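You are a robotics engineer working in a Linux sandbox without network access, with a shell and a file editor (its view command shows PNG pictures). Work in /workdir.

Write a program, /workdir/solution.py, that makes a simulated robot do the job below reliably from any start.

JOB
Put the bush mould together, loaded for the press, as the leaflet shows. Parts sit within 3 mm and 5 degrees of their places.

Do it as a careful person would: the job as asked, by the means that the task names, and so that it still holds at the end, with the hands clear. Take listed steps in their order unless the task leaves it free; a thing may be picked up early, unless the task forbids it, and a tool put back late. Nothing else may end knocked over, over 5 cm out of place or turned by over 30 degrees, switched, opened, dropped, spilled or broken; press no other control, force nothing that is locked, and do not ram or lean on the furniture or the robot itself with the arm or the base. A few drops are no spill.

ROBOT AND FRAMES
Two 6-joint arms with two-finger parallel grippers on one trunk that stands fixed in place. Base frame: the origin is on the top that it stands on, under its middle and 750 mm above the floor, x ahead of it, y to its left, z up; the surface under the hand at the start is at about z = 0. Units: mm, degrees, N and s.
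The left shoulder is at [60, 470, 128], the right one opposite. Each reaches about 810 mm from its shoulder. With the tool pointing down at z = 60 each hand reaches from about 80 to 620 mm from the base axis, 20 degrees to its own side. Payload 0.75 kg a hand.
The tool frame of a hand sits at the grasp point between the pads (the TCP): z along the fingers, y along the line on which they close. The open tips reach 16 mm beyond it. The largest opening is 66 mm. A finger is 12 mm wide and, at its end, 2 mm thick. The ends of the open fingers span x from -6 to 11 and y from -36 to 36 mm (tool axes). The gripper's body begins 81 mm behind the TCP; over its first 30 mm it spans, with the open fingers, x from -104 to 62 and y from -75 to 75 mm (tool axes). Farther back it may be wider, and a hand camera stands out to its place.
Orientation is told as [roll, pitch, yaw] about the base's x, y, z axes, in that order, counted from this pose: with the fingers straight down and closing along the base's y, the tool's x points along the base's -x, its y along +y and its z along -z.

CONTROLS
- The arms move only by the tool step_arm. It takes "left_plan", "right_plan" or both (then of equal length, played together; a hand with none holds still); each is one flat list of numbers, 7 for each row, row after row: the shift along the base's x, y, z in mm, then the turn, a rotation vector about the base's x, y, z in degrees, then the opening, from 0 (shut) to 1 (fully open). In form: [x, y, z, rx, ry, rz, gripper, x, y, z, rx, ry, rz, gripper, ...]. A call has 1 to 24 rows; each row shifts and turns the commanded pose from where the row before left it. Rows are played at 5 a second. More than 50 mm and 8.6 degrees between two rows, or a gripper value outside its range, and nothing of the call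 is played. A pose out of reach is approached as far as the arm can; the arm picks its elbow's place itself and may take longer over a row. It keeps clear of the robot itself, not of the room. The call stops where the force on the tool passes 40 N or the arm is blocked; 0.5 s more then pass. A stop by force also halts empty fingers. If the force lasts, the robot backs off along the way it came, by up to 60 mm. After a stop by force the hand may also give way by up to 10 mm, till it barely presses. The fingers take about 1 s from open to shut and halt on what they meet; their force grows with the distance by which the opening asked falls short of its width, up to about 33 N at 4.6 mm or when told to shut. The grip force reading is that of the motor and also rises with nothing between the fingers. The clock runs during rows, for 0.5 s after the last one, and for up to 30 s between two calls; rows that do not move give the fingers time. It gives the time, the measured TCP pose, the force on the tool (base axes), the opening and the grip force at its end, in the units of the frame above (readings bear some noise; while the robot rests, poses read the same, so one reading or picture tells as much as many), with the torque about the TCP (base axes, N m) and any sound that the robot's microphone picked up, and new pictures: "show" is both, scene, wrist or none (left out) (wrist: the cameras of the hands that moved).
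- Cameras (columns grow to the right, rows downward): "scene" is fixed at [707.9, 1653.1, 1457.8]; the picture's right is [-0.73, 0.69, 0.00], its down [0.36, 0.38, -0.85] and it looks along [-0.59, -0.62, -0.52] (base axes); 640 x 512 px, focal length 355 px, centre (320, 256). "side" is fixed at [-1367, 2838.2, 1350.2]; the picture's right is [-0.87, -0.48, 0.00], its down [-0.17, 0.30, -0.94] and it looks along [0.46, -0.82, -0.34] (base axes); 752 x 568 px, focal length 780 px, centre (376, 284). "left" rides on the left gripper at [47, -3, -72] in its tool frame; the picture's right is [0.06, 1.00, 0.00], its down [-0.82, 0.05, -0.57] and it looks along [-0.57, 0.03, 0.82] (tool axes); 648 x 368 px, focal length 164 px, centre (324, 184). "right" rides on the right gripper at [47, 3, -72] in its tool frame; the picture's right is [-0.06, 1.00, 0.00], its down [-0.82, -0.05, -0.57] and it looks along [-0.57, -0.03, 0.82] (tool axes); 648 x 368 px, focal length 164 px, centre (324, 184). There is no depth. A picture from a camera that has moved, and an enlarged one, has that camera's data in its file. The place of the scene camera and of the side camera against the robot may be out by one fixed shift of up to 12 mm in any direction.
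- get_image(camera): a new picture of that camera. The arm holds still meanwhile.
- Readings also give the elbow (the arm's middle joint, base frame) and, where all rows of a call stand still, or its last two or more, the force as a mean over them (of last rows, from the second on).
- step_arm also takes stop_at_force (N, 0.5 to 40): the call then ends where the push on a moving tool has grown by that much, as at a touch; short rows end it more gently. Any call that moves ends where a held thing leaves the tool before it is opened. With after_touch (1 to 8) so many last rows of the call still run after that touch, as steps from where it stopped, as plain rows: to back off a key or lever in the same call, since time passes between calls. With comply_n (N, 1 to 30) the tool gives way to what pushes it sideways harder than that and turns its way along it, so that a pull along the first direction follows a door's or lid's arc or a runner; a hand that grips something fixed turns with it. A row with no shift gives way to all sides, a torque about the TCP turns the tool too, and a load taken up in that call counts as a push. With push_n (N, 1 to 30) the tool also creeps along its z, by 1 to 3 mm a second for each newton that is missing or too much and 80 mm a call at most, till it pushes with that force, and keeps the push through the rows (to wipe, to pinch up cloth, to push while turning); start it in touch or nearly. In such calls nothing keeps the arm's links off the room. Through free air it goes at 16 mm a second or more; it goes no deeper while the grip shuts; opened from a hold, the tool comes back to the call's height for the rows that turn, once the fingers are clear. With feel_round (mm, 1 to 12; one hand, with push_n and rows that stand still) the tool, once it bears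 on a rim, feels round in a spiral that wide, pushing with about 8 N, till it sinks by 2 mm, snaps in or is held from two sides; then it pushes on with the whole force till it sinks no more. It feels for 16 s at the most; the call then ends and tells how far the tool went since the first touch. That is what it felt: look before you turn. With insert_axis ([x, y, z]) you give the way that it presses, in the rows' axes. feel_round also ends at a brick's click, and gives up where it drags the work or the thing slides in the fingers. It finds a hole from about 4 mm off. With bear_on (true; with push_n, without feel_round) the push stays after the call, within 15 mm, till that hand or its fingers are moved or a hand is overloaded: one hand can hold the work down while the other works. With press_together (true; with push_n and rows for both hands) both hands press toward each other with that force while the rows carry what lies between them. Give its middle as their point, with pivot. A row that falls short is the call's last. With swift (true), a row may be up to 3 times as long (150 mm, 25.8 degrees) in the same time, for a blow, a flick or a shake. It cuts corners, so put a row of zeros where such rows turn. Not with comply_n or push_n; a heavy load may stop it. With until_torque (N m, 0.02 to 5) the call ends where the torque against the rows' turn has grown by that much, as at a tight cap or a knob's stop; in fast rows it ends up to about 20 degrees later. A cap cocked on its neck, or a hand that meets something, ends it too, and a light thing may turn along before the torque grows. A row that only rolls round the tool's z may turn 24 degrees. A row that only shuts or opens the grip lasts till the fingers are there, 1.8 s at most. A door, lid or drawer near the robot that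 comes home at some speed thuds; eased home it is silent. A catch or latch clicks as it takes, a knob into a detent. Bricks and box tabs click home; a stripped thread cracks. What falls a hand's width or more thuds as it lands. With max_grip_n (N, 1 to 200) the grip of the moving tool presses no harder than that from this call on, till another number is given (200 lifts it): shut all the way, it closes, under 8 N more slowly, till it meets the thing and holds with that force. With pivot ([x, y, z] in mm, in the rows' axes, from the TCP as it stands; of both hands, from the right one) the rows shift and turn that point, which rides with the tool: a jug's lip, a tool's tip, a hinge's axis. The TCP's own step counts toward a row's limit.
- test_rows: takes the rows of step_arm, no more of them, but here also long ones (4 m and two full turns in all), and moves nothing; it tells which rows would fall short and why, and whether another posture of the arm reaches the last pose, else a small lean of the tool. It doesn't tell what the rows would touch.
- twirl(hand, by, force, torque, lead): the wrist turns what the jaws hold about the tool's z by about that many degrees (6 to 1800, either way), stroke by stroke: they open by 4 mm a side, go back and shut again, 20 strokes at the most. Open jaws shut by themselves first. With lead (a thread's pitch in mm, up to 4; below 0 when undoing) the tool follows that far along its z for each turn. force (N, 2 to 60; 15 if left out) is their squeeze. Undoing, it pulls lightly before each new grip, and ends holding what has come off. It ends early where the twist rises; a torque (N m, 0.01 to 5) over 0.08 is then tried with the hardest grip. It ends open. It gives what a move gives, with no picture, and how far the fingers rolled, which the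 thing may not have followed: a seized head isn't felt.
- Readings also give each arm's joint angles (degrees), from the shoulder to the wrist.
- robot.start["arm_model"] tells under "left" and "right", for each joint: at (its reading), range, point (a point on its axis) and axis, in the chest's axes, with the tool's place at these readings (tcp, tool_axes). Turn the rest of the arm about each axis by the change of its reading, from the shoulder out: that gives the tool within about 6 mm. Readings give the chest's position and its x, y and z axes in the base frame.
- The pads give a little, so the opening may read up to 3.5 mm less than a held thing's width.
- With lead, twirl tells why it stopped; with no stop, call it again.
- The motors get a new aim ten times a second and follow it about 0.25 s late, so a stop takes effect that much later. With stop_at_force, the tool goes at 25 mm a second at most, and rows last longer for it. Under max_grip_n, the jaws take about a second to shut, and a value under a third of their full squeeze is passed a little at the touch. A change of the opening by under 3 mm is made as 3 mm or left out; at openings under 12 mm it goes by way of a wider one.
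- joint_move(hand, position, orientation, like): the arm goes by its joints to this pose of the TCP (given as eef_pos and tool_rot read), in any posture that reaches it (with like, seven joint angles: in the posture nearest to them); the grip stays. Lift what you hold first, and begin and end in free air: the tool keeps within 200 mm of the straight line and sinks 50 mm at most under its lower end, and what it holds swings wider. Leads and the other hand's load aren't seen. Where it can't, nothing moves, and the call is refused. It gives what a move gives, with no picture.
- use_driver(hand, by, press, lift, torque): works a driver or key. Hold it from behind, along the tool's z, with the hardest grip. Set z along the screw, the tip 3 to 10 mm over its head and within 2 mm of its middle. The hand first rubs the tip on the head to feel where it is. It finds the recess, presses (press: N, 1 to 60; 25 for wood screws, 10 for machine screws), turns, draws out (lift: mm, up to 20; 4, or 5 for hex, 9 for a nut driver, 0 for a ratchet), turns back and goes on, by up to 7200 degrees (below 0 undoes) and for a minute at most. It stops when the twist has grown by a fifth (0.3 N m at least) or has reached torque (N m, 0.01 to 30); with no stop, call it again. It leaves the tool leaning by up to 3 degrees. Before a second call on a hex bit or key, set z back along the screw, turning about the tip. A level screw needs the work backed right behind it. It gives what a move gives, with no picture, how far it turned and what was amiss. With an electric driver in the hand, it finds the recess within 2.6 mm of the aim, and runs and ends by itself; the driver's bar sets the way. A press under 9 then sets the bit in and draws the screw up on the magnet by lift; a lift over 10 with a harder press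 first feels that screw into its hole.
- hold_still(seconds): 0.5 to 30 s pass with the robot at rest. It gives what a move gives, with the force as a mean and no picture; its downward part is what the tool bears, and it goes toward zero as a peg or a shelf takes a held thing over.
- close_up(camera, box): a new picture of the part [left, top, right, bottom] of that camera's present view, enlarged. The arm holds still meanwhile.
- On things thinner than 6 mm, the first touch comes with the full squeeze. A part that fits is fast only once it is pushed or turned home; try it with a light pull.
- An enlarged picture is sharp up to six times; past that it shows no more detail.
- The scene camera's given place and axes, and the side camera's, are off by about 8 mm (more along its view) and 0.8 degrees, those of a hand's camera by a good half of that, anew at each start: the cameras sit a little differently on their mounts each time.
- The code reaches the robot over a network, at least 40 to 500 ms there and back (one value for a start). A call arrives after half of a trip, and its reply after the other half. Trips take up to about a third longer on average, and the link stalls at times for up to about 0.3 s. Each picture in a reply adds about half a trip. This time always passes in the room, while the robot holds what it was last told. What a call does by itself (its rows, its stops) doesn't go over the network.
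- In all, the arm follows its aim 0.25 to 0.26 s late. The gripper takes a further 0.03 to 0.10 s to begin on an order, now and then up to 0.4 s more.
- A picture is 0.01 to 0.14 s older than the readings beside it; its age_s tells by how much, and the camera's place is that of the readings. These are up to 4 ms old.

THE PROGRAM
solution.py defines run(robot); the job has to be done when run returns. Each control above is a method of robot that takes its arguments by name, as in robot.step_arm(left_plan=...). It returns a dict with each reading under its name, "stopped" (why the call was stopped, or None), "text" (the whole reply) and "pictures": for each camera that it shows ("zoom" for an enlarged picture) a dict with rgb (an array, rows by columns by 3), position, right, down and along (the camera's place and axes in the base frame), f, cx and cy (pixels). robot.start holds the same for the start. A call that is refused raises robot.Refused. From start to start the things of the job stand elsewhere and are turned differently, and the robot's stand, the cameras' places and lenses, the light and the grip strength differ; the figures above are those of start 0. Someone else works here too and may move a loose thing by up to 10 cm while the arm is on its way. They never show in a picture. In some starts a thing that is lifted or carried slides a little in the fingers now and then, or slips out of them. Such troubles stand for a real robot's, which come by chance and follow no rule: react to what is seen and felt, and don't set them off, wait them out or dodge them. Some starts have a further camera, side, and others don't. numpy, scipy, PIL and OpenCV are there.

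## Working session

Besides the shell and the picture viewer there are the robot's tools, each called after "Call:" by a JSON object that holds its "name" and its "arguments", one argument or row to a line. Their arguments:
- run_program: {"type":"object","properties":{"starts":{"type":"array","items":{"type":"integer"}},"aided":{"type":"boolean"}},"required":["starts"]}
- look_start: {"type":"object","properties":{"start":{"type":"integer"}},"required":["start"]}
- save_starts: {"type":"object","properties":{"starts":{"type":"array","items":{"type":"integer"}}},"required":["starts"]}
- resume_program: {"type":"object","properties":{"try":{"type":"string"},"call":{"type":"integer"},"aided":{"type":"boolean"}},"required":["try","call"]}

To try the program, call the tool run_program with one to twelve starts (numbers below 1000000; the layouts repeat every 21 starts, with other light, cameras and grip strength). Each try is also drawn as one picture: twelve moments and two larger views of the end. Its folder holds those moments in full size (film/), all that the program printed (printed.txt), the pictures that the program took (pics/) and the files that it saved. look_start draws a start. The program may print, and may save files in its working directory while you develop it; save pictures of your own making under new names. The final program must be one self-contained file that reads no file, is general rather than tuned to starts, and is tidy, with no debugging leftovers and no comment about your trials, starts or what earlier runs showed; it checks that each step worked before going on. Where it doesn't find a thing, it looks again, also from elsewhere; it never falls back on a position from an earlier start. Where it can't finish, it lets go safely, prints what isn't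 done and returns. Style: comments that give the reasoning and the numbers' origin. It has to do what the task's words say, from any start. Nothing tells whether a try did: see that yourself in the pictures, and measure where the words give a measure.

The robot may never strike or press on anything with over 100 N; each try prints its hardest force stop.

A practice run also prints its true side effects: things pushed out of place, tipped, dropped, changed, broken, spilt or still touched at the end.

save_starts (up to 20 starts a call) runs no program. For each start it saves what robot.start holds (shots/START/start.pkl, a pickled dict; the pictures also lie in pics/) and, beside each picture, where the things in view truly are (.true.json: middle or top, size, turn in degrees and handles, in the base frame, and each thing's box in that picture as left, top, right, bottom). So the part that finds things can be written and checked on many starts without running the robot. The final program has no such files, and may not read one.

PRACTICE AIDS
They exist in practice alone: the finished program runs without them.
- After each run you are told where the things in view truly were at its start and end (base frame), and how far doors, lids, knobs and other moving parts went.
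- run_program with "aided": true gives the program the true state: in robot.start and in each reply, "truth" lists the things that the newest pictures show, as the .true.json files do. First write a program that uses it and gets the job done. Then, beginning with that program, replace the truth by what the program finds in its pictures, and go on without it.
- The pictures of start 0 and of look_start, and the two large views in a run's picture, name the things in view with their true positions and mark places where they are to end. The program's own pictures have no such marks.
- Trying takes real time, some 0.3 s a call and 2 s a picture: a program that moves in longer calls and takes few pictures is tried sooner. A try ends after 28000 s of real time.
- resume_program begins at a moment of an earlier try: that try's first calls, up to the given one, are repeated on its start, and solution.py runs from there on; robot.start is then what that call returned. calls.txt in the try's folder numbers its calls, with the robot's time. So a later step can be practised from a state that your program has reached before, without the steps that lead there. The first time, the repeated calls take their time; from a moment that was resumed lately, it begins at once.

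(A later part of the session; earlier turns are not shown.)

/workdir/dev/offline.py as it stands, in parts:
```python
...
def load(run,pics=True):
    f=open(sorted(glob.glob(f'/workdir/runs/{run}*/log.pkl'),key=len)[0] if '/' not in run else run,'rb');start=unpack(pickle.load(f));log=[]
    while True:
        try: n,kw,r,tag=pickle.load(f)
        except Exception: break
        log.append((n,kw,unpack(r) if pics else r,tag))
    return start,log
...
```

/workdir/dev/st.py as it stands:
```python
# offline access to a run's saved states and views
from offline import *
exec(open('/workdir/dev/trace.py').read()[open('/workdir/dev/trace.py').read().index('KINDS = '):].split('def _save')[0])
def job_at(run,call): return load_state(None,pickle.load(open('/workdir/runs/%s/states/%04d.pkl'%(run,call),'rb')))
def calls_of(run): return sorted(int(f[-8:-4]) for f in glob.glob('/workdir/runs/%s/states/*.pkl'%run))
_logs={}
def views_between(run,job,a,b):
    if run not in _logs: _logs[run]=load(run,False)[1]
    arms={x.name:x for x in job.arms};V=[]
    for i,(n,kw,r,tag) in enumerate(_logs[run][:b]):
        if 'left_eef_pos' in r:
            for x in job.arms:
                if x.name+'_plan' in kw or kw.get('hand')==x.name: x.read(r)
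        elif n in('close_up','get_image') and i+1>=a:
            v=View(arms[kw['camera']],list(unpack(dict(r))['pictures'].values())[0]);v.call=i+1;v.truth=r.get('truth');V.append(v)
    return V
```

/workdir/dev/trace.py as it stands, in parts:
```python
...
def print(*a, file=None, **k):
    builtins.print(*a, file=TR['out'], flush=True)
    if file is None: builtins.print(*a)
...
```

Call:
{"name": "run_program", "arguments": {
  "starts": [222,223,224,225,226,227,228,229,231,3004,50012,700016]
}}

```text
start 222: the program ran to its end; ended at 988 s after 577 calls; force stops 0; side effects: none; picture: runs/051_start222/film.png
truly, at the start (base frame, mm): mould base middle [290.0, 20.0, 12.0], turned -90.0 degrees; guide pin middle [449.0, 129.0, 50.0], turned -91.0 degrees; guide pin middle [444.0, -79.0, 50.0], turned -91.0 degrees; core pin middle [504.0, -219.0, 20.0], turned 152.0 degrees; inner tube middle [148.0, 129.0, 12.0], turned 174.0 degrees; outer shell middle [169.0, 24.0, 12.0], turned 49.0 degrees; core pin middle [50.0, 182.0, 20.0], turned 77.0 degrees; inner tube middle [379.0, 30.0, 12.0], turned 86.0 degrees; outer shell middle [350.0, 194.0, 12.0], turned -15.0 degrees; core pin middle [68.0, -158.0, 20.0], turned -89.0 degrees; inner tube middle [208.0, 223.0, 12.0], turned -130.0 degrees; outer shell middle [247.0, 330.0, 12.0], turned 73.0 degrees; cavity plate middle [236.0, -230.0, 12.0], turned 93.0 degrees; pot plate middle [325.0, -263.0, 10.0], turned -84.0 degrees; rubber charge middle [360.0, 276.0, 6.0], turned 172.0 degrees; rubber charge middle [511.0, 328.0, 6.0], turned 150.0 degrees
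truly, at the end (base frame, mm): mould base middle [290.0, 20.0, 12.0], turned -90.0 degrees; guide pin middle [290.0, -66.0, 51.0], turned -121.0 degrees; guide pin middle [289.0, 106.0, 51.0], turned -73.0 degrees; core pin middle [290.0, 67.0, 27.0], turned 168.0 degrees; inner tube middle [290.0, -26.0, 36.0], turned 159.0 degrees; outer shell middle [290.0, -27.0, 36.0], turned 77.0 degrees; inner tube middle [290.0, 67.0, 36.0], turned 53.0 degrees; outer shell middle [290.0, 20.0, 36.0], turned -25.0 degrees; inner tube middle [290.0, 20.0, 36.0], turned -129.0 degrees; outer shell middle [289.0, 67.0, 36.0], turned 14.0 degrees; cavity plate middle [290.0, 20.0, 36.0], turned 90.0 degrees; pot plate middle [289.0, 20.0, 58.0], turned -90.0 degrees; rubber charge middle [290.0, 49.0, 58.0], turned 90.0 degrees; rubber charge middle [291.0, -8.0, 58.0], turned 91.0 degrees; plunger plate middle [289.0, 19.0, 75.0], turned -89.0 degrees; set button middle [235.0, 407.0, 6.0], turned -40.0 degrees
Trying again: the right arm was stopped: stopped in row 11 (right hand): the held thing left the tool; the commanded pose is now the measured one.
Trying again: the fingers stand 0.0 mm apart, so they don't hold the outer shell.
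The mould is together and loaded.

start 223: the program ran to its end; ended at 1113 s after 541 calls; force stops 0; side effects: none; picture: runs/051_start223/film.png
truly, at the start (base frame, mm): mould base middle [250.0, 16.0, 12.0], turned -93.0 degrees; guide pin middle [365.0, 124.0, 50.0], turned -90.0 degrees; guide pin middle [365.0, -84.0, 50.0], turned -90.0 degrees; core pin middle [289.0, -127.0, 20.0], turned -14.0 degrees; inner tube middle [80.0, 5.0, 12.0], turned -97.0 degrees; outer shell middle [95.0, -57.0, 12.0], turned -35.0 degrees; core pin middle [169.0, 16.0, 20.0], turned 134.0 degrees; inner tube middle [369.0, 176.0, 12.0], turned -98.0 degrees; outer shell middle [110.0, 321.0, 12.0], turned 152.0 degrees; core pin middle [419.0, 27.0, 20.0], turned 174.0 degrees; inner tube middle [303.0, 334.0, 12.0], turned -56.0 degrees; outer shell middle [378.0, 352.0, 12.0], turned 26.0 degrees; cavity plate middle [65.0, -241.0, 12.0], turned 155.0 degrees; pot plate middle [260.0, -276.0, 10.0], turned -80.0 degrees; rubber charge middle [289.0, 277.0, 6.0], turned -36.0 degrees; rubber charge middle [85.0, 189.0, 6.0], turned -44.0 degrees
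truly, at the end (base frame, mm): mould base middle [250.0, 16.0, 12.0], turned -93.0 degrees; guide pin middle [254.0, 101.0, 51.0], turned -104.0 degrees; guide pin middle [245.0, -71.0, 51.0], turned -82.0 degrees; core pin middle [253.0, 63.0, 27.0], turned 10.0 degrees; outer shell middle [248.0, -31.0, 36.0], turned 42.0 degrees; core pin middle [250.0, 16.0, 27.0], turned 147.0 degrees; inner tube middle [250.0, 16.0, 36.0], turned -79.0 degrees; outer shell middle [252.0, 63.0, 36.0], turned 166.0 degrees; core pin middle [248.0, -31.0, 27.0], turned 123.0 degrees; inner tube middle [248.0, -31.0, 36.0], turned -118.0 degrees; outer shell middle [250.0, 16.0, 36.0], turned -23.0 degrees; cavity plate middle [250.0, 15.0, 36.0], turned 87.0 degrees; pot plate middle [249.0, 14.0, 58.0], turned -93.0 degrees; rubber charge middle [248.0, -13.0, 58.0], turned -93.0 degrees; rubber charge middle [251.0, 44.0, 58.0], turned -93.0 degrees; plunger plate middle [249.0, 14.0, 75.0], turned -93.0 degrees
The mould is together and loaded.

start 224: the program ran to its end; ended at 1046 s after 563 calls; force stops 0; side effects: none; picture: runs/051_start224/film.png
truly, at the start (base frame, mm): mould base middle [240.0, 20.0, 12.0], turned -90.0 degrees; guide pin middle [365.0, 124.0, 50.0], turned -90.0 degrees; guide pin middle [365.0, -84.0, 50.0], turned -90.0 degrees; core pin middle [107.0, -9.0, 20.0], turned 73.0 degrees; inner tube middle [421.0, 38.0, 12.0], turned -56.0 degrees; outer shell middle [209.0, 335.0, 12.0], turned 154.0 degrees; core pin middle [312.0, 95.0, 20.0], turned -136.0 degrees; inner tube middle [424.0, 137.0, 12.0], turned 84.0 degrees; outer shell middle [404.0, 342.0, 12.0], turned -168.0 degrees; core pin middle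 [100.0, -122.0, 20.0], turned -149.0 degrees; inner tube middle [148.0, 148.0, 12.0], turned -162.0 degrees; outer shell middle [205.0, 255.0, 12.0], turned 159.0 degrees; cavity plate middle [193.0, -230.0, 12.0], turned -88.0 degrees; pot plate middle [296.0, -226.0, 10.0], turned -83.0 degrees; rubber charge middle [97.0, 295.0, 6.0], turned -156.0 degrees; rubber charge middle [283.0, 252.0, 6.0], turned 24.0 degrees
truly, at the end (base frame, mm): mould base middle [240.0, 20.0, 12.0], turned -90.0 degrees; guide pin middle [240.0, 104.0, 51.0], turned -102.0 degrees; guide pin middle [240.0, -68.0, 51.0], turned -79.0 degrees; core pin middle [240.0, 67.0, 27.0], turned 33.0 degrees; inner tube middle [240.0, 67.0, 36.0], turned 35.0 degrees; outer shell middle [240.0, 19.0, 36.0], turned 121.0 degrees; core pin middle [240.0, 20.0, 27.0], turned -150.0 degrees; inner tube middle [240.0, 20.0, 36.0], turned 176.0 degrees; outer shell middle [240.0, 66.0, 36.0], turned 133.0 degrees; core pin middle [240.0, -27.0, 27.0], turned -149.0 degrees; inner tube middle [240.0, -27.0, 36.0], turned -173.0 degrees; outer shell middle [240.0, -28.0, 36.0], turned 130.0 degrees; cavity plate middle [240.0, 19.0, 36.0], turned -90.0 degrees; pot plate middle [240.0, 18.0, 58.0], turned -90.0 degrees; rubber charge middle [239.0, 47.0, 58.0], turned 90.0 degrees; rubber charge middle [240.0, -10.0, 58.0], turned -90.0 degrees
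The mould is together and loaded.

start 225: the program ran to its end; ended at 1175 s after 605 calls; force stops 0; side effects: none; picture: runs/051_start225/film.png
truly, at the start (base frame, mm): mould base middle [249.0, 9.0, 12.0], turned -86.0 degrees; guide pin middle [365.0, 124.0, 50.0], turned -90.0 degrees; guide pin middle [365.0, -84.0, 50.0], turned -90.0 degrees; core pin middle [331.0, 41.0, 20.0], turned 37.0 degrees; inner tube middle [287.0, 187.0, 12.0], turned -94.0 degrees; outer shell middle [226.0, 237.0, 12.0], turned -107.0 degrees; core pin middle [454.0, -304.0, 20.0], turned 125.0 degrees; inner tube middle [346.0, 257.0, 12.0], turned 110.0 degrees; outer shell middle [230.0, 329.0, 12.0], turned -43.0 degrees; core pin middle [429.0, -70.0, 20.0], turned -102.0 degrees; inner tube middle [239.0, 154.0, 12.0], turned -92.0 degrees; outer shell middle [124.0, 236.0, 12.0], turned 59.0 degrees; cavity plate middle [63.0, -217.0, 12.0], turned -86.0 degrees; pot plate middle [228.0, -241.0, 10.0], turned -113.0 degrees; rubber charge middle [95.0, 25.0, 6.0], turned 38.0 degrees; rubber charge middle [130.0, 95.0, 6.0], turned 40.0 degrees
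truly, at the end (base frame, mm): mould base middle [249.0, 9.0, 12.0], turned -86.0 degrees; guide pin middle [244.0, 95.0, 51.0], turned -96.0 degrees; guide pin middle [255.0, -77.0, 51.0], turned -76.0 degrees; core pin middle [252.0, -38.0, 27.0], turned 15.0 degrees; inner tube middle [249.0, 10.0, 36.0], turned -88.0 degrees; outer shell middle [249.0, 9.0, 36.0], turned -121.0 degrees; inner tube middle [252.0, -38.0, 36.0], turned 50.0 degrees; outer shell middle [246.0, 55.0, 36.0], turned -101.0 degrees; core pin middle [246.0, 56.0, 27.0], turned -53.0 degrees; inner tube middle [247.0, 56.0, 36.0], turned -101.0 degrees; outer shell middle [253.0, -38.0, 36.0], turned 36.0 degrees; cavity plate middle [249.0, 9.0, 36.0], turned -86.0 degrees; pot plate middle [249.0, 9.0, 58.0], turned -86.0 degrees; rubber charge middle [247.0, 39.0, 58.0], turned 94.0 degrees; rubber charge middle [251.0, -20.0, 58.0], turned 93.0 degrees; plunger plate middle [250.0, 10.0, 75.0], turned -86.0 degrees
Trying again: the rubber charge isn't where it was.
The mould is together and loaded.

start 226: the program ran to its end; ended at 1080 s after 636 calls; force stops 0; side effects: none; picture: runs/051_start226/film.png
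truly, at the start (base frame, mm): mould base middle [305.0, -27.0, 12.0], turned -84.0 degrees; guide pin middle [415.0, 74.0, 50.0], turned -90.0 degrees; guide pin middle [415.0, -134.0, 50.0], turned -90.0 degrees; core pin middle [106.0, -45.0, 20.0], turned 160.0 degrees; inner tube middle [37.0, 71.0, 12.0], turned 42.0 degrees; outer shell middle [256.0, 170.0, 12.0], turned 106.0 degrees; core pin middle [363.0, -170.0, 20.0], turned 0.0 degrees; inner tube middle [219.0, -32.0, 12.0], turned -142.0 degrees; outer shell middle [174.0, 26.0, 12.0], turned 145.0 degrees; core pin middle [322.0, 148.0, 20.0], turned -74.0 degrees; inner tube middle [482.0, 316.0, 12.0], turned -179.0 degrees; outer shell middle [313.0, 269.0, 12.0], turned 78.0 degrees; cavity plate middle [99.0, -223.0, 12.0], turned 3.0 degrees; pot plate middle [296.0, -309.0, 10.0], turned -102.0 degrees; rubber charge middle [434.0, 234.0, 6.0], turned -102.0 degrees; rubber charge middle [153.0, 322.0, 6.0], turned -89.0 degrees
truly, at the end (base frame, mm): mould base middle [305.0, -27.0, 12.0], turned -84.0 degrees; guide pin middle [297.0, 58.0, 51.0], turned -107.0 degrees; guide pin middle [314.0, -113.0, 51.0], turned -75.0 degrees; core pin middle [301.0, 20.0, 27.0], turned 153.0 degrees; inner tube middle [301.0, 20.0, 36.0], turned -57.0 degrees; outer shell middle [300.0, 20.0, 36.0], turned 80.0 degrees; core pin middle [305.0, -27.0, 27.0], turned 21.0 degrees; inner tube middle [310.0, -74.0, 36.0], turned -135.0 degrees; outer shell middle [311.0, -74.0, 36.0], turned 168.0 degrees; core pin middle [310.0, -74.0, 27.0], turned -113.0 degrees; inner tube middle [305.0, -27.0, 36.0], turned 127.0 degrees; outer shell middle [306.0, -27.0, 36.0], turned 52.0 degrees; cavity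 plate middle [306.0, -27.0, 36.0], turned 96.0 degrees; pot plate middle [306.0, -27.0, 58.0], turned -84.0 degrees; rubber charge middle [310.0, -55.0, 58.0], turned -84.0 degrees; rubber charge middle [303.0, 1.0, 58.0], turned -84.0 degrees
Trying again: the outer shell isn't where it was.
Trying again: the right arm was stopped: stopped in row 8 (right hand): the held thing left the tool; the commanded pose is now the measured one.
Trying again: the fingers stand 0.0 mm apart, so they don't hold the plunger plate.
The mould is together and loaded.

start 227: the program ran to its end; ended at 911 s after 536 calls; force stops 0; side effects: none; picture: runs/051_start227/film.png
truly, at the start (base frame, mm): mould base middle [272.0, -2.0, 12.0], turned -93.0 degrees; guide pin middle [425.0, 82.0, 50.0], turned -89.0 degrees; guide pin middle [429.0, -126.0, 50.0], turned -89.0 degrees; core pin middle [211.0, -141.0, 20.0], turned -35.0 degrees; inner tube middle [302.0, 295.0, 12.0], turned 56.0 degrees; outer shell middle [144.0, 219.0, 12.0], turned 142.0 degrees; core pin middle [476.0, 24.0, 20.0], turned 98.0 degrees; inner tube middle [466.0, 291.0, 12.0], turned 53.0 degrees; outer shell middle [381.0, 339.0, 12.0], turned 105.0 degrees; core pin middle [366.0, 15.0, 20.0], turned -23.0 degrees; inner tube middle [321.0, 201.0, 12.0], turned -83.0 degrees; outer shell middle [107.0, 314.0, 12.0], turned -65.0 degrees; cavity plate middle [92.0, -208.0, 12.0], turned -88.0 degrees; pot plate middle [328.0, -308.0, 10.0], turned -79.0 degrees; rubber charge middle [161.0, 96.0, 6.0], turned 128.0 degrees; rubber charge middle [418.0, 163.0, 6.0], turned 138.0 degrees
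truly, at the end (base frame, mm): mould base middle [272.0, -2.0, 12.0], turned -93.0 degrees; guide pin middle [277.0, 83.0, 51.0], turned -105.0 degrees; guide pin middle [266.0, -88.0, 51.0], turned -60.0 degrees; core pin middle [272.0, -2.0, 27.0], turned -37.0 degrees; inner tube middle [272.0, -2.0, 36.0], turned 21.0 degrees; outer shell middle [268.0, -49.0, 36.0], turned 115.0 degrees; core pin middle [275.0, 45.0, 27.0], turned -129.0 degrees; outer shell middle [271.0, -3.0, 36.0], turned 70.0 degrees; core pin middle [269.0, -49.0, 27.0], turned -63.0 degrees; inner tube middle [269.0, -49.0, 36.0], turned -130.0 degrees; outer shell middle [274.0, 45.0, 36.0], turned -49.0 degrees; cavity plate middle [271.0, -2.0, 36.0], turned -94.0 degrees; pot plate middle [271.0, -3.0, 58.0], turned -94.0 degrees; rubber charge middle [273.0, 27.0, 58.0], turned 86.0 degrees; rubber charge middle [270.0, -31.0, 58.0], turned 87.0 degrees; plunger plate middle [271.0, -3.0, 75.0], turned -93.0 degrees
Trying again: the pot plate isn't where it was.
The mould is together and loaded.

start 228: the program ran to its end; ended at 958 s after 543 calls; force stops 0; side effects: none; picture: runs/051_start228/film.png
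truly, at the start (base frame, mm): mould base middle [310.0, -5.0, 12.0], turned -88.0 degrees; guide pin middle [406.0, 77.0, 50.0], turned -80.0 degrees; guide pin middle [441.0, -128.0, 50.0], turned -80.0 degrees; core pin middle [427.0, 256.0, 20.0], turned -6.0 degrees; inner tube middle [280.0, 242.0, 12.0], turned 132.0 degrees; outer shell middle [197.0, -104.0, 12.0], turned -167.0 degrees; core pin middle [478.0, 161.0, 20.0], turned -158.0 degrees; inner tube middle [317.0, 138.0, 12.0], turned -72.0 degrees; outer shell middle [370.0, 146.0, 12.0], turned -105.0 degrees; core pin middle [231.0, 61.0, 20.0], turned -146.0 degrees; inner tube middle [376.0, 288.0, 12.0], turned -146.0 degrees; outer shell middle [208.0, 217.0, 12.0], turned 12.0 degrees; cavity plate middle [140.0, -287.0, 12.0], turned -157.0 degrees; pot plate middle [319.0, -282.0, 10.0], turned -103.0 degrees; rubber charge middle [154.0, -2.0, 6.0], turned 156.0 degrees; rubber charge middle [135.0, 109.0, 6.0], turned 16.0 degrees
truly, at the end (base frame, mm): mould base middle [310.0, -5.0, 12.0], turned -88.0 degrees; guide pin middle [307.0, 80.0, 51.0], turned -92.0 degrees; guide pin middle [313.0, -91.0, 51.0], turned -57.0 degrees; core pin middle [310.0, -5.0, 27.0], turned -33.0 degrees; inner tube middle [310.0, -5.0, 36.0], turned 118.0 degrees; outer shell middle [312.0, -53.0, 36.0], turned -151.0 degrees; core pin middle [309.0, 42.0, 27.0], turned -32.0 degrees; inner tube middle [309.0, 42.0, 36.0], turned 98.0 degrees; outer shell middle [309.0, 42.0, 36.0], turned -102.0 degrees; core pin middle [312.0, -52.0, 27.0], turned 52.0 degrees; inner tube middle [312.0, -51.0, 36.0], turned 156.0 degrees; outer shell middle [310.0, -6.0, 36.0], turned 92.0 degrees; cavity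 plate middle [310.0, -5.0, 36.0], turned 92.0 degrees; pot plate middle [310.0, -6.0, 58.0], turned -88.0 degrees; rubber charge middle [310.0, -35.0, 58.0], turned -88.0 degrees; rubber charge middle [308.0, 24.0, 58.0], turned 92.0 degrees
The mould is together and loaded.

start 229: the program ran to its end; ended at 872 s after 512 calls; force stops 0; side effects: none; picture: runs/051_start229/film.png
truly, at the start (base frame, mm): mould base middle [271.0, -75.0, 12.0], turned -86.0 degrees; guide pin middle [365.0, 24.0, 50.0], turned -90.0 degrees; guide pin middle [365.0, -184.0, 50.0], turned -90.0 degrees; core pin middle [190.0, 247.0, 20.0], turned -93.0 degrees; inner tube middle [132.0, 143.0, 12.0], turned -2.0 degrees; outer shell middle [13.0, 193.0, 12.0], turned 166.0 degrees; core pin middle [128.0, 36.0, 20.0], turned -65.0 degrees; inner tube middle [168.0, -54.0, 12.0], turned 158.0 degrees; outer shell middle [387.0, 275.0, 12.0], turned -14.0 degrees; core pin middle [417.0, -194.0, 20.0], turned 148.0 degrees; inner tube middle [177.0, 128.0, 12.0], turned 85.0 degrees; outer shell middle [97.0, 90.0, 12.0], turned 150.0 degrees; cavity plate middle [44.0, -221.0, 12.0], turned -118.0 degrees; pot plate middle [272.0, -372.0, 10.0], turned -92.0 degrees; rubber charge middle [353.0, 100.0, 6.0], turned -130.0 degrees; rubber charge middle [486.0, 164.0, 6.0], turned -179.0 degrees
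truly, at the end (base frame, mm): mould base middle [271.0, -75.0, 12.0], turned -86.0 degrees; guide pin middle [265.0, 11.0, 51.0], turned -102.0 degrees; guide pin middle [277.0, -160.0, 51.0], turned -85.0 degrees; core pin middle [268.0, -28.0, 27.0], turned -120.0 degrees; inner tube middle [271.0, -75.0, 36.0], turned 7.0 degrees; outer shell middle [270.0, -75.0, 36.0], turned -173.0 degrees; core pin middle [274.0, -122.0, 27.0], turned -50.0 degrees; inner tube middle [274.0, -121.0, 36.0], turned -4.0 degrees; outer shell middle [267.0, -28.0, 36.0], turned -75.0 degrees; core pin middle [271.0, -75.0, 27.0], turned 165.0 degrees; inner tube middle [268.0, -28.0, 36.0], turned 75.0 degrees; outer shell middle [274.0, -122.0, 36.0], turned 157.0 degrees; cavity plate middle [271.0, -74.0, 36.0], turned -86.0 degrees; pot plate middle [271.0, -75.0, 58.0], turned -86.0 degrees; rubber charge middle [272.0, -102.0, 58.0], turned -86.0 degrees; rubber charge middle [269.0, -46.0, 58.0], turned 94.0 degrees
The mould is together and loaded.

start 231: the program ran to its end; ended at 946 s after 550 calls; force stops 0; side effects: none; picture: runs/051_start231/film.png
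truly, at the start (base frame, mm): mould base middle [268.0, -50.0, 12.0], turned -80.0 degrees; guide pin middle [410.0, 88.0, 50.0], turned -94.0 degrees; guide pin middle [396.0, -119.0, 50.0], turned -94.0 degrees; core pin middle [470.0, -133.0, 20.0], turned -92.0 degrees; inner tube middle [340.0, 299.0, 12.0], turned -71.0 degrees; outer shell middle [485.0, 271.0, 12.0], turned -179.0 degrees; core pin middle [460.0, -8.0, 20.0], turned 69.0 degrees; inner tube middle [297.0, 267.0, 12.0], turned -11.0 degrees; outer shell middle [276.0, 205.0, 12.0], turned 104.0 degrees; core pin middle [139.0, -224.0, 20.0], turned 111.0 degrees; inner tube middle [245.0, 309.0, 12.0], turned 106.0 degrees; outer shell middle [151.0, 333.0, 12.0], turned 77.0 degrees; cavity plate middle [136.0, -80.0, 12.0], turned -77.0 degrees; pot plate middle [337.0, -285.0, 10.0], turned -90.0 degrees; rubber charge middle [354.0, 251.0, 6.0], turned 177.0 degrees; rubber charge middle [366.0, 162.0, 6.0], turned -98.0 degrees
truly, at the end (base frame, mm): mould base middle [268.0, -50.0, 12.0], turned -80.0 degrees; guide pin middle [253.0, 35.0, 51.0], turned -113.0 degrees; guide pin middle [283.0, -135.0, 51.0], turned -83.0 degrees; inner tube middle [259.0, -3.0, 36.0], turned -92.0 degrees; outer shell middle [267.0, -50.0, 36.0], turned 146.0 degrees; core pin middle [259.0, -3.0, 27.0], turned 110.0 degrees; inner tube middle [268.0, -49.0, 36.0], turned 87.0 degrees; outer shell middle [276.0, -96.0, 36.0], turned 86.0 degrees; core pin middle [268.0, -50.0, 27.0], turned 110.0 degrees; inner tube middle [276.0, -96.0, 36.0], turned 85.0 degrees; outer shell middle [259.0, -3.0, 36.0], turned 55.0 degrees; cavity plate middle [267.0, -50.0, 36.0], turned -80.0 degrees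; pot plate middle [268.0, -51.0, 58.0], turned -80.0 degrees; rubber charge middle [272.0, -79.0, 58.0], turned 100.0 degrees; rubber charge middle [263.0, -22.0, 58.0], turned -80.0 degrees; plunger plate middle [268.0, -51.0, 75.0], turned 100.0 degrees
The pot plate came to rest 42 mm above its place; aiming again.
The mould is together and loaded.

start 3004: the program ran to its end; ended at 1063 s after 536 calls; force stops 0; side effects: none; picture: runs/051_start3004/film.png
truly, at the start (base frame, mm): mould base middle [290.0, -30.0, 12.0], turned -90.0 degrees; guide pin middle [415.0, 74.0, 50.0], turned -90.0 degrees; guide pin middle [415.0, -134.0, 50.0], turned -90.0 degrees; core pin middle [149.0, 221.0, 20.0], turned 40.0 degrees; inner tube middle [392.0, 156.0, 12.0], turned -160.0 degrees; outer shell middle [333.0, 135.0, 12.0], turned 89.0 degrees; core pin middle [259.0, 166.0, 20.0], turned 63.0 degrees; inner tube middle [209.0, 244.0, 12.0], turned 16.0 degrees; outer shell middle [375.0, 248.0, 12.0], turned 104.0 degrees; core pin middle [363.0, -17.0, 20.0], turned -93.0 degrees; inner tube middle [157.0, 131.0, 12.0], turned -51.0 degrees; outer shell middle [440.0, 340.0, 12.0], turned -17.0 degrees; cavity plate middle [90.0, -205.0, 12.0], turned 119.0 degrees; pot plate middle [341.0, -302.0, 10.0], turned -99.0 degrees; rubber charge middle [126.0, 22.0, 6.0], turned 176.0 degrees; rubber charge middle [459.0, 226.0, 6.0], turned -43.0 degrees
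truly, at the end (base frame, mm): mould base middle [290.0, -30.0, 12.0], turned -90.0 degrees; guide pin middle [290.0, 56.0, 51.0], turned -108.0 degrees; guide pin middle [290.0, -116.0, 51.0], turned -77.0 degrees; core pin middle [290.0, -30.0, 27.0], turned 57.0 degrees; inner tube middle [290.0, -30.0, 36.0], turned -177.0 degrees; outer shell middle [290.0, 16.0, 36.0], turned 73.0 degrees; core pin middle [290.0, 17.0, 27.0], turned 32.0 degrees; inner tube middle [290.0, 17.0, 36.0], turned -14.0 degrees; outer shell middle [290.0, -30.0, 36.0], turned 9.0 degrees; core pin middle [290.0, -77.0, 27.0], turned 169.0 degrees; inner tube middle [290.0, -77.0, 36.0], turned -67.0 degrees; outer shell middle [290.0, -78.0, 36.0], turned -77.0 degrees; cavity plate middle [290.0, -30.0, 36.0], turned 90.0 degrees; pot plate middle [290.0, -30.0, 58.0], turned -90.0 degrees; rubber charge middle [290.0, -60.0, 58.0], turned -90.0 degrees; rubber charge middle [289.0, -1.0, 58.0], turned -90.0 degrees
The mould is together and loaded.

start 50012: the program ran to its end; ended at 1122 s after 619 calls; force stops 0; side effects: none; picture: runs/051_start50012/film.png
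truly, at the start (base frame, mm): mould base middle [230.0, 26.0, 12.0], turned -97.0 degrees; guide pin middle [379.0, 126.0, 50.0], turned -86.0 degrees; guide pin middle [395.0, -82.0, 50.0], turned -86.0 degrees; core pin middle [155.0, 216.0, 20.0], turned 63.0 degrees; inner tube middle [143.0, 113.0, 12.0], turned -164.0 degrees; outer shell middle [273.0, 317.0, 12.0], turned 161.0 degrees; core pin middle [311.0, 13.0, 20.0], turned 118.0 degrees; inner tube middle [207.0, 182.0, 12.0], turned 165.0 degrees; outer shell middle [422.0, 383.0, 12.0], turned 50.0 degrees; core pin middle [541.0, -277.0, 20.0], turned 75.0 degrees; inner tube middle [401.0, 229.0, 12.0], turned 86.0 degrees; outer shell middle [323.0, 219.0, 12.0], turned 54.0 degrees; cavity plate middle [172.0, -283.0, 12.0], turned 162.0 degrees; pot plate middle [119.0, -48.0, 10.0], turned -90.0 degrees; rubber charge middle [28.0, 139.0, 6.0], turned 118.0 degrees; rubber charge middle [3.0, 218.0, 6.0], turned -112.0 degrees
truly, at the end (base frame, mm): mould base middle [230.0, 26.0, 12.0], turned -97.0 degrees; guide pin middle [239.0, 111.0, 51.0], turned -108.0 degrees; guide pin middle [220.0, -60.0, 51.0], turned -70.0 degrees; core pin middle [224.0, -20.0, 27.0], turned 28.0 degrees; inner tube middle [229.0, 27.0, 36.0], turned -142.0 degrees; outer shell middle [236.0, 72.0, 36.0], turned 98.0 degrees; core pin middle [230.0, 26.0, 27.0], turned 104.0 degrees; inner tube middle [235.0, 73.0, 36.0], turned 119.0 degrees; outer shell middle [229.0, 26.0, 36.0], turned 3.0 degrees; core pin middle [235.0, 73.0, 27.0], turned 112.0 degrees; inner tube middle [224.0, -20.0, 36.0], turned 13.0 degrees; outer shell middle [224.0, -21.0, 36.0], turned 3.0 degrees; cavity plate middle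 [230.0, 26.0, 36.0], turned -97.0 degrees; pot plate middle [229.0, 25.0, 58.0], turned -97.0 degrees; rubber charge middle [232.0, 54.0, 58.0], turned 83.0 degrees; rubber charge middle [226.0, -4.0, 58.0], turned -96.0 degrees
The core pin came to rest 16 mm above its place; aiming again.
Trying again: the left arm was stopped: stopped in row 7 (left hand): the held thing left the tool; the commanded pose is now the measured one.
Trying again: the fingers stand 0.0 mm apart, so they don't hold the inner tube.
The mould is together and loaded.

start 700016: the program ran to its end; ended at 1217 s after 588 calls; force stops 0; side effects: none; picture: runs/051_start700016/film.png
truly, at the start (base frame, mm): mould base middle [297.0, -41.0, 12.0], turned -95.0 degrees; guide pin middle [440.0, 102.0, 50.0], turned -91.0 degrees; guide pin middle [436.0, -106.0, 50.0], turned -91.0 degrees; core pin middle [243.0, 169.0, 20.0], turned 121.0 degrees; inner tube middle [165.0, 200.0, 12.0], turned 11.0 degrees; outer shell middle [150.0, -29.0, 12.0], turned 110.0 degrees; core pin middle [218.0, -17.0, 20.0], turned 61.0 degrees; inner tube middle [172.0, 315.0, 12.0], turned 89.0 degrees; outer shell middle [59.0, 184.0, 12.0], turned -143.0 degrees; core pin middle [424.0, -160.0, 20.0], turned 92.0 degrees; inner tube middle [207.0, 81.0, 12.0], turned 15.0 degrees; outer shell middle [439.0, 193.0, 12.0], turned 89.0 degrees; cavity plate middle [171.0, -194.0, 12.0], turned -79.0 degrees; pot plate middle [327.0, -310.0, 10.0], turned -113.0 degrees; rubber charge middle [506.0, 193.0, 6.0], turned -140.0 degrees; rubber charge middle [303.0, 176.0, 6.0], turned -97.0 degrees
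truly, at the end (base frame, mm): mould base middle [297.0, -41.0, 12.0], turned -95.0 degrees; guide pin middle [304.0, 44.0, 51.0], turned -106.0 degrees; guide pin middle [290.0, -127.0, 51.0], turned -83.0 degrees; core pin middle [301.0, 6.0, 27.0], turned 95.0 degrees; inner tube middle [297.0, -40.0, 36.0], turned 9.0 degrees; outer shell middle [293.0, -88.0, 36.0], turned 118.0 degrees; core pin middle [293.0, -88.0, 27.0], turned 74.0 degrees; inner tube middle [301.0, 6.0, 36.0], turned 54.0 degrees; outer shell middle [301.0, 5.0, 36.0], turned -147.0 degrees; core pin middle [297.0, -41.0, 27.0], turned 101.0 degrees; inner tube middle [293.0, -88.0, 36.0], turned -149.0 degrees; outer shell middle [297.0, -42.0, 36.0], turned 138.0 degrees; cavity plate middle [297.0, -41.0, 36.0], turned -95.0 degrees; pot plate middle [297.0, -42.0, 58.0], turned -95.0 degrees; rubber charge middle [299.0, -13.0, 58.0], turned 85.0 degrees; rubber charge middle [295.0, -69.0, 58.0], turned -94.0 degrees
The mould is together and loaded.
```

```bash
cd /workdir; cat > solution.py <<'E'
import numpy as np
def run(robot):
    for cam in ("right", "left"):
        seen = None
        for x in range(0, 600, 54):
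            for y in range(0, 330, 61):
                if seen: break
                try: t = robot.close_up(camera=cam, box=[x, y, x + 108, min(368, y + 61)])["truth"]
                except Exception as e: continue
                t = t["things"] if isinstance(t, dict) else t
                seen = [k for k in t if k["name"] == "plunger plate"]
        if seen:
            print(seen); return
    print("not seen")
E
for s in 224 226 228 229 3004 50012 700016; do tail -1 runs/051_start$s/calls.txt; done; python3 - <<'E'
import json,glob
f=sorted(glob.glob('/workdir/runs/051_start224/pics/*'))[-6:];print(f)
E
```

```text
563 1045.6 s step_arm
636 1079.8 s step_arm
543 957.9 s step_arm
512 872.1 s step_arm
536 1063.3 s step_arm
619 1121.7 s step_arm
588 1216.7 s step_arm
['/workdir/runs/051_start224/pics/604_right.json', '/workdir/runs/051_start224/pics/604_right.png', '/workdir/runs/051_start224/pics/606_right.json', '/workdir/runs/051_start224/pics/606_right.png', '/workdir/runs/051_start224/pics/612_zoom.json', '/workdir/runs/051_start224/pics/612_zoom.png']
```

```bash
cd /workdir/dev; cat > t40.py <<'E'
from st import *
s,log=load('049_start125',False)
for i in (200,353):
    for j in range(i,i-6,-1):
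        r=log[j][2]
        if r.get('truth') and log[j][0]=='close_up':
            t=r['truth'];print(j,log[j][1],type(t),t.keys() if isinstance(t,dict) else '');t=t['things'] if isinstance(t,dict) else t
            print([x['name'][:6] for x in t]);print([x for x in t if x['name'] in('pot plate','guide pin')][:2]);break
E
python3 t40.py; cd ..; for r in 043_start116 044_start125 047_start116 049_start125; do grep -E "lower:|SITS.*plate|aim: base.*|PLAN.*plate" runs/$r/trace.txt | awk '/PLAN.*plate/{p=1} p{print} /SITS/{p=0}' | cut -c13-110; done | head -70
```

```text
200 {'camera': 'right', 'box': [156, 6, 478, 188]} <class 'list'> 
['mould ', 'guide ', 'guide ', 'core p', 'inner ', 'outer ', 'core p', 'inner ', 'outer ', 'core p', 'inner ', 'outer ', 'cavity', 'pot pl', 'rubber', 'rubber']
[{'name': 'guide pin', 'centre': [309.0, 29.0, 51.0], 'size': [16.0, 16.0, 87.0], 'yaw': -97.0, 'tilt': 1, 'foot_top_z': [7.0, 94.0]}, {'name': 'guide pin', 'centre': [310.0, -143.0, 51.0], 'size': [16.0, 16.0, 87.0], 'yaw': -55.0, 'tilt': 0, 'foot_top_z': [7.0, 94.0]}]
353 {'camera': 'right', 'box': [151, 0, 483, 189]} <class 'list'> 
['mould ', 'guide ', 'guide ', 'core p', 'inner ', 'outer ', 'core p', 'inner ', 'outer ', 'core p', 'inner ', 'outer ', 'cavity', 'pot pl', 'rubber', 'rubber']
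[{'name': 'guide pin', 'centre': [309.0, 29.0, 51.0], 'size': [16.0, 16.0, 87.0], 'yaw': -98.0, 'tilt': 1, 'foot_top_z': [7.0, 94.0]}, {'name': 'guide pin', 'centre': [310.0, -143.0, 51.0], 'size': [16.0, 16.0, 87.0], 'yaw': -56.0, 'tilt': 0, 'foot_top_z': [7.0, 94.0]}]
 PLAN cavity plate 0.0 right from [ 166. -286.] ease 20.7/20.4 lean 0 
   aim: base [-0.  -0.1  0. ] deg [-0.1 -0.8 -0.1] mm #1 merits 0.73/317 0.68/776 [86. 33. 52.  3.
   lower: True [ 0.3 -0.1 -0.1] deg [-0.7  0.1  1.2] mm F [-0.3 -0.2  2.7]
   SITS cavity plate [-0.8 -0.2 -0. ] deg [ 0.4 -0.4 -0.4] mm home 0.58 raised 0.59
 PLAN pot plate 0.0 left from [117. -50.] ease 18.9/21.1 lean 0 
   aim: base [-0.  -0.2 -0.2] deg [-0.3 -1.   0.5] mm #30 merits 0.84/333 0.66/1583 [ 85.  16.  81
   lower: True [ 0.  -0.1  0.2] deg [-0.   0.7 -0.6] mm F [-0.3 -1.   4.7]
   SITS pot plate [-0.7  0.3  0.2] deg [-0.   0.1 -0.1] mm home 0.78 raised 0.80
 PLAN plunger plate 0.0 right from [ 366. -272.] ease 20.9/20.7 lean 0 
   aim: base [ 0.1  0.2 -0.3] deg [-0.9 -0.1  0.2] mm #48 merits 0.76/157 0.57/462 [86. 32. 55.  2
   lower: True [ 0.1 -0.   0.2] deg [-0.5  0.9 -0.6] mm F [-0.9 -3.2  1.8]
   SITS plunger plate [-0.1 -0.   0.1] deg [ 0.  -0.3  0.2] mm home 0.76 raised 0.77
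 PLAN cavity plate 0.0 right from [ 162. -277.] ease 21.1/21.1 lean 0 
   aim: base [-0.   0.   0.1] deg [-0.9 -0.1  0.1] mm #1 merits 0.78/319 0.70/776 [ 72.  14.  82. 
   lower: True [ 0.2 -0.2 -0.1] deg [ 0.3  0.8 -0.1] mm F [2.9 4.2 8.7]
   SITS cavity plate [-0.5  0.1 -0.2] deg [-0.8  0.2 -0.4] mm home 0.73 raised 0.73
 PLAN pot plate 0.0 right from [ 362. -301.] ease 21.1/21.1 lean 0 
   aim: base [ 0.1 -0.3  0.3] deg [-1.9  0.2  1.4] mm #27 merits 0.81/313 0.65/1300 [ 72.  15.  82
   lower: True [-0.2  0.  -0.1] deg [ 0.  -0.1 -1.5] mm F [-3.8 -6.3 -4.9]
   SITS pot plate [-1.  -0.2  0.1] deg [ 0.1 -0.2 -0.6] mm home 0.80 raised 0.81
 PLAN plunger plate 0.0 right from [ 459. -329.] ease 21.1/21.1 lean 0 
   aim: base [ 0.1 -0.1  0.3] deg [-0.6 -0.5 -0.6] mm #49 merits 0.79/155 0.71/541 [ 72.  15.  83.
   lower: True [ 0.1 -0.1 -0. ] deg [-0.6  1.3  1.4] mm F [-0.5 -0.1 -1.8]
   SITS plunger plate [-0.5  0.1  0.5] deg [ 0.2  0.4 -0.3] mm home 0.84 raised 0.85
 PLAN cavity plate 0.0 right from [ 165. -287.] ease 20.7/20.4 lean 0 
   aim: base [ 0.1  0.  -0.1] deg [-0.3 -0.9  0.4] mm #20 merits 0.74/320 0.69/748 [85. 34. 52.  1
   SITS cavity plate [-0.7  0.1 -0. ] deg [ 0.5  0.4 -0.3] mm home 0.82 raised 0.82
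 PLAN pot plate 0.0 left from [117. -49.] ease 19.2/21.1 lean 0 
   aim: base [-0.  -0.3 -0.4] deg [ 0.3 -0.7  0.3] mm #32 merits 0.83/331 0.67/1605 [ 85.  16.  81
   SITS pot plate [-0.6 -0.1 -0. ] deg [-0.2  0.4 -0.7] mm home 0.62 raised 0.63
 PLAN cavity plate 0.0 right from [ 162. -277.] ease 21.1/21.1 lean 0 
   aim: base [-0.1  0.1  0.2] deg [-0.7 -0.4 -0.2] mm #1 merits 0.79/319 0.71/767 [ 72.  15.  82. 
   lower: True [ 0.2 -0.   0.1] deg [-0.2  1.   0.6] mm F [1.6 3.  2.9]
   SITS cavity plate [-0.7  0.   0.2] deg [-0.6  0.4 -0.3] mm home 0.74 raised 0.75
 PLAN cavity plate 0.0 right from [317. -58.] ease 17.5/13.8 lean 0 
   aim: base [0.1 0.  0.2] deg [-1.3 -0.2  0.3] mm #13 merits 0.79/318 0.69/774 [ 72.  15.  82.   
   lower: True [ 0.1 -0.2  0.1] deg [ 0.3  0.6 -0.1] mm F [-2.4 -2.4  3.4]
   SITS cavity plate [-0.5  0.1  0.3] deg [-0.2  0.2 -0.3] mm home 0.71 raised 0.72
 PLAN pot plate 0.0 right from [ 362. -301.] ease 21.1/21.1 lean 0 
   aim: base [-0.  -0.2  0.3] deg [-1.5  0.2  1.7] mm #36 merits 0.78/304 0.66/1355 [ 72.  14.  83
   lower: True [ 0.1 -0.3 -0.1] deg [ 0.2 -0.4  1.1] mm F [-3.3 -5.1 -3.8]
   SITS pot plate [-0.9 -0.1  0.1] deg [ 0.1 -0.  -0.5] mm home 0.80 raised 0.81
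 PLAN pot plate 0.0 right from [316. -58.] ease 17.5/13.8 lean 0 
   aim: base [ 0.  -0.2  0.4] deg [-2.  -0.   1.8] mm #46 merits 0.80/305 0.66/1303 [ 72.  15.  82
   lower: True [ 0.1 -0.1 -0.1] deg [0.5 0.4 0.9] mm F [2.8 3.  5.9]
   SITS pot plate [-0.9 -0.1  0.1] deg [-0.4 -0.1 -0.7] mm home 0.80 raised 0.82
 PLAN plunger plate 0.0 right from [ 459. -329.] ease 21.1/21.1 lean 0 
   aim: base [0.1 0.1 0.3] deg [-1.   0.5 -0.3] mm #60 merits 0.80/155 0.71/499 [ 72.  15.  84.   
   lower: True [ 0.3 -0.1 -0.2] deg [-0.5  1.   0.1] mm F [0.9 3.4 6.9]
   SITS plunger plate [-0.5  0.1  0.3] deg [ 0.2  0.2 -0.4] mm home 0.84 raised 0.85
 PLAN plunger plate 0.0 right from [316. -58.] ease 17.5/13.8 lean 0 
   aim: base [ 0.1 -0.1  0.2] deg [-0.3 -0.1 -0.6] mm #68 merits 0.79/155 0.67/529 [ 72.  15.  83.
   lower: True [-0.1  0.  -0.1] deg [-0.2  0.7  1.5] mm F [ 1.2  0.1 -1.5]
   SITS plunger plate [-0.5  0.1  0.3] deg [ 0.2  0.7 -0.2] mm home 0.84 raised 0.85
```

```bash
cd /workdir; grep -B13 "INJECT offset" runs/045_start116/trace.txt | cut -c1-125 | grep -v "in hand"
```

```text
[  79  156s]     slide z 46.1 [ 0.3 -0.   0. ] deg [-0.6  0.7  1.3] mm F [-0.5  1.3  1.5] (8,)
[  79  156s]   lower: True [ 0.3 -0.   0. ] deg [-0.3 -0.2  1.3] mm F [-0.5  1.3  1.5]
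[  80  158s]     step off 2.81 z 46.2 [-0.  -0.1  0. ] deg [0.4 2.8 0.1] mm F [ 2.7 10.9 -6.4] (0.0,)
[  81  161s]     step off 3.81 z 46.2 [0.  0.1 0. ] deg [0.4 3.8 0.2] mm F [ 2.4  8.  -6. ] (0.0,)
[  82  164s]     step off 4.82 z 46.8 [0.  0.1 0. ] deg [0.6 4.8 0.7] mm F [ 2.2  6.1 -8.9] (0.0,)
[  83  167s]     step off 5.83 z 46.9 [0.  0.1 0. ] deg [0.6 5.8 0.8] mm F [ 3.7 11.8 -7.7] (0.0,)
[  84  170s]     step off 6.35 z 48.0 [-0.2  0.   0. ] deg [0.5 6.4 1.9] mm F [ 2.   9.8 -7.4] (0.0,)
[  85  173s]     step off 7.30 z 48.3 [-0.3  0.1  0.1] deg [0.5 7.4 2.2] mm F [ 2.7 13.2 -7.6] (0.0,)
[  86  176s]     step off 8.41 z 48.4 [-0.2  0.1  0. ] deg [0.6 8.5 2.3] mm F [ 6.4 20.4 -6.7] (0.0,)
[  87  179s]     step off 9.28 z 49.0 [-0.3  0.1  0.1] deg [0.5 9.3 2.9] mm F [ 4.6 16.4 -7.2] (0.0,)
[  88  182s]     step off 10.28 z 49.1 [-0.3  0.1  0.1] deg [ 0.5 10.3  3. ] mm F [ 7.2 23.5 -5.6] (0.0,)
[  89  184s]     step off 10.94 z 49.8 [-0.4  0.2  0.2] deg [ 0.4 11.   3.7] mm F [ 5.5 19.3 -8. ] (0.0,)
[  90  187s] INJECT offset
--
[ 213  530s]     slide z 64.0 [ 0.2  0.1 -0. ] deg [-0.3  0.3 -1.5] mm F [-1.1  3.4 10. ] (6,)
[ 214  530s] INJECT cock [('guide', 0, [7.0, 94.0]), ('guide', 0, [7.0, 94.0]), ('pot p', 0, [48.0, 68.0])] [-1.1  3.4 10. ]
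[ 214  530s]   lower: True [-4.1  0.4  0.2] deg [-0.2  1.5 -0.7] mm F [-1.1  3.4 10. ]
[ 215  537s]     step off 2.85 z 64.0 [0. 0. 0.] deg [-2.3 -1.7 -0. ] mm F [-0.2 -2.4  3.6] (0.0,)
[ 216  543s]     step off 3.85 z 64.0 [0. 0. 0.] deg [-3.1 -2.3 -0. ] mm F [-1.4  0.2  2.2] (0.0,)
[ 217  550s]     step off 4.85 z 64.0 [0. 0. 0.] deg [-3.9 -2.9 -0. ] mm F [ 0.3 -3.4  3. ] (0.0,)
[ 218  556s]     step off 5.81 z 64.0 [0. 0. 0.] deg [-4.7 -3.4 -0. ] mm F [ 0.9 -5.3  4.3] (0.0,)
[ 219  562s]     step off 6.78 z 64.0 [0. 0. 0.] deg [-5.6 -3.9 -0.1] mm F [ 1.6 -8.1  4.9] (0.0,)
[ 220  569s]     step off 7.50 z 64.0 [ 0.1  0.  -0.1] deg [-6.3 -4.  -0.1] mm F [-1.6 -1.9  0.9] (0.0,)
[ 221  576s]     step off 8.49 z 64.0 [ 0.1  0.  -0.1] deg [-7.2 -4.5 -0.1] mm F [-1.6 -2.8  1.1] (0.0,)
[ 222  585s]     step off 9.49 z 64.0 [ 0.1  0.  -0.1] deg [-8.1 -4.9 -0.1] mm F [-1.2 -1.7  0.3] (0.0,)
[ 223  593s]     step off 10.49 z 64.0 [ 0.1  0.  -0.1] deg [-9.  -5.4 -0.1] mm F [-1.3 -3.8  1.2] (0.0,)
[ 224  600s]     step off 11.29 z 63.9 [ 0.1  0.  -0.1] deg [-9.7 -5.8 -0.1] mm F [-1.2 -6.4  1.8] (0.0,)
[ 225  606s] INJECT offset
--
[ 293  745s]     step off 0.97 z 113.4 [-0.2 -0.7 -0.3] deg [-0.7  0.4 -1.2] mm F [-0.6 -4.6 -4.5] 
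[ 294  746s]     step off 0.47 z 109.1 [-0.3 -0.7  0. ] deg [-0.7 -0.2 -2.4] mm F [ 1.2  4.1 -2.6] 
[ 295  747s]     step off 0.41 z 108.3 [-0.2 -0.8  0.2] deg [-0.3  0.2  1.8] mm F [ 0.4  3.1 -1.7] (0,)
[ 296  754s]     step off 1.26 z 101.7 [-0.8 -0.7  0. ] deg [-0.9 -0.8 -4.2] mm F [-1.3 -5.9 -4.2] (np.int64(4),)
[ 296  754s]   enter: True
[ 299  775s]     slide z 93.1 [-0.2  0.1  0.1] deg [-0.1  0.2 -3. ] mm F [1.1 2.9 2.9] (6,)
[ 300  776s] INJECT cock [('guide', 1, [7.0, 94.0]), ('guide', 1, [7.0, 94.0]), ('plung', 4, [61.0, 97.0])] [1.1 2.9 2.9]
[ 301  777s]   lower: True [-5.7 -0.4 -0.1] deg [-0.3  1.1  2.5] mm F [1.1 2.9 2.9]
[ 302  786s]     step off 1.73 z 92.6 [ 0.3 -0.1  0. ] deg [ 0.  -1.8 -0.5] mm F [-1.1 -4.3 -1.7] (0.0,)
[ 303  794s]     step off 1.97 z 92.7 [ 0.5 -0.3  0. ] deg [ 0.3 -2.1 -0.4] mm F [-1.8 -5.5 -2.6] (0.0,)
[ 304  801s]     step off 2.78 z 92.7 [ 0.5 -0.3  0. ] deg [ 0.6 -2.8 -0.4] mm F [-2.4 -6.6 -2.5] (0.0,)
[ 305  810s]     step off 3.27 z 92.8 [ 0.5 -0.3 -0. ] deg [ 1.  -3.2 -0.3] mm F [ -3.6 -14.5  -3.7] (0.0,)
[ 306  817s] INJECT offset
```

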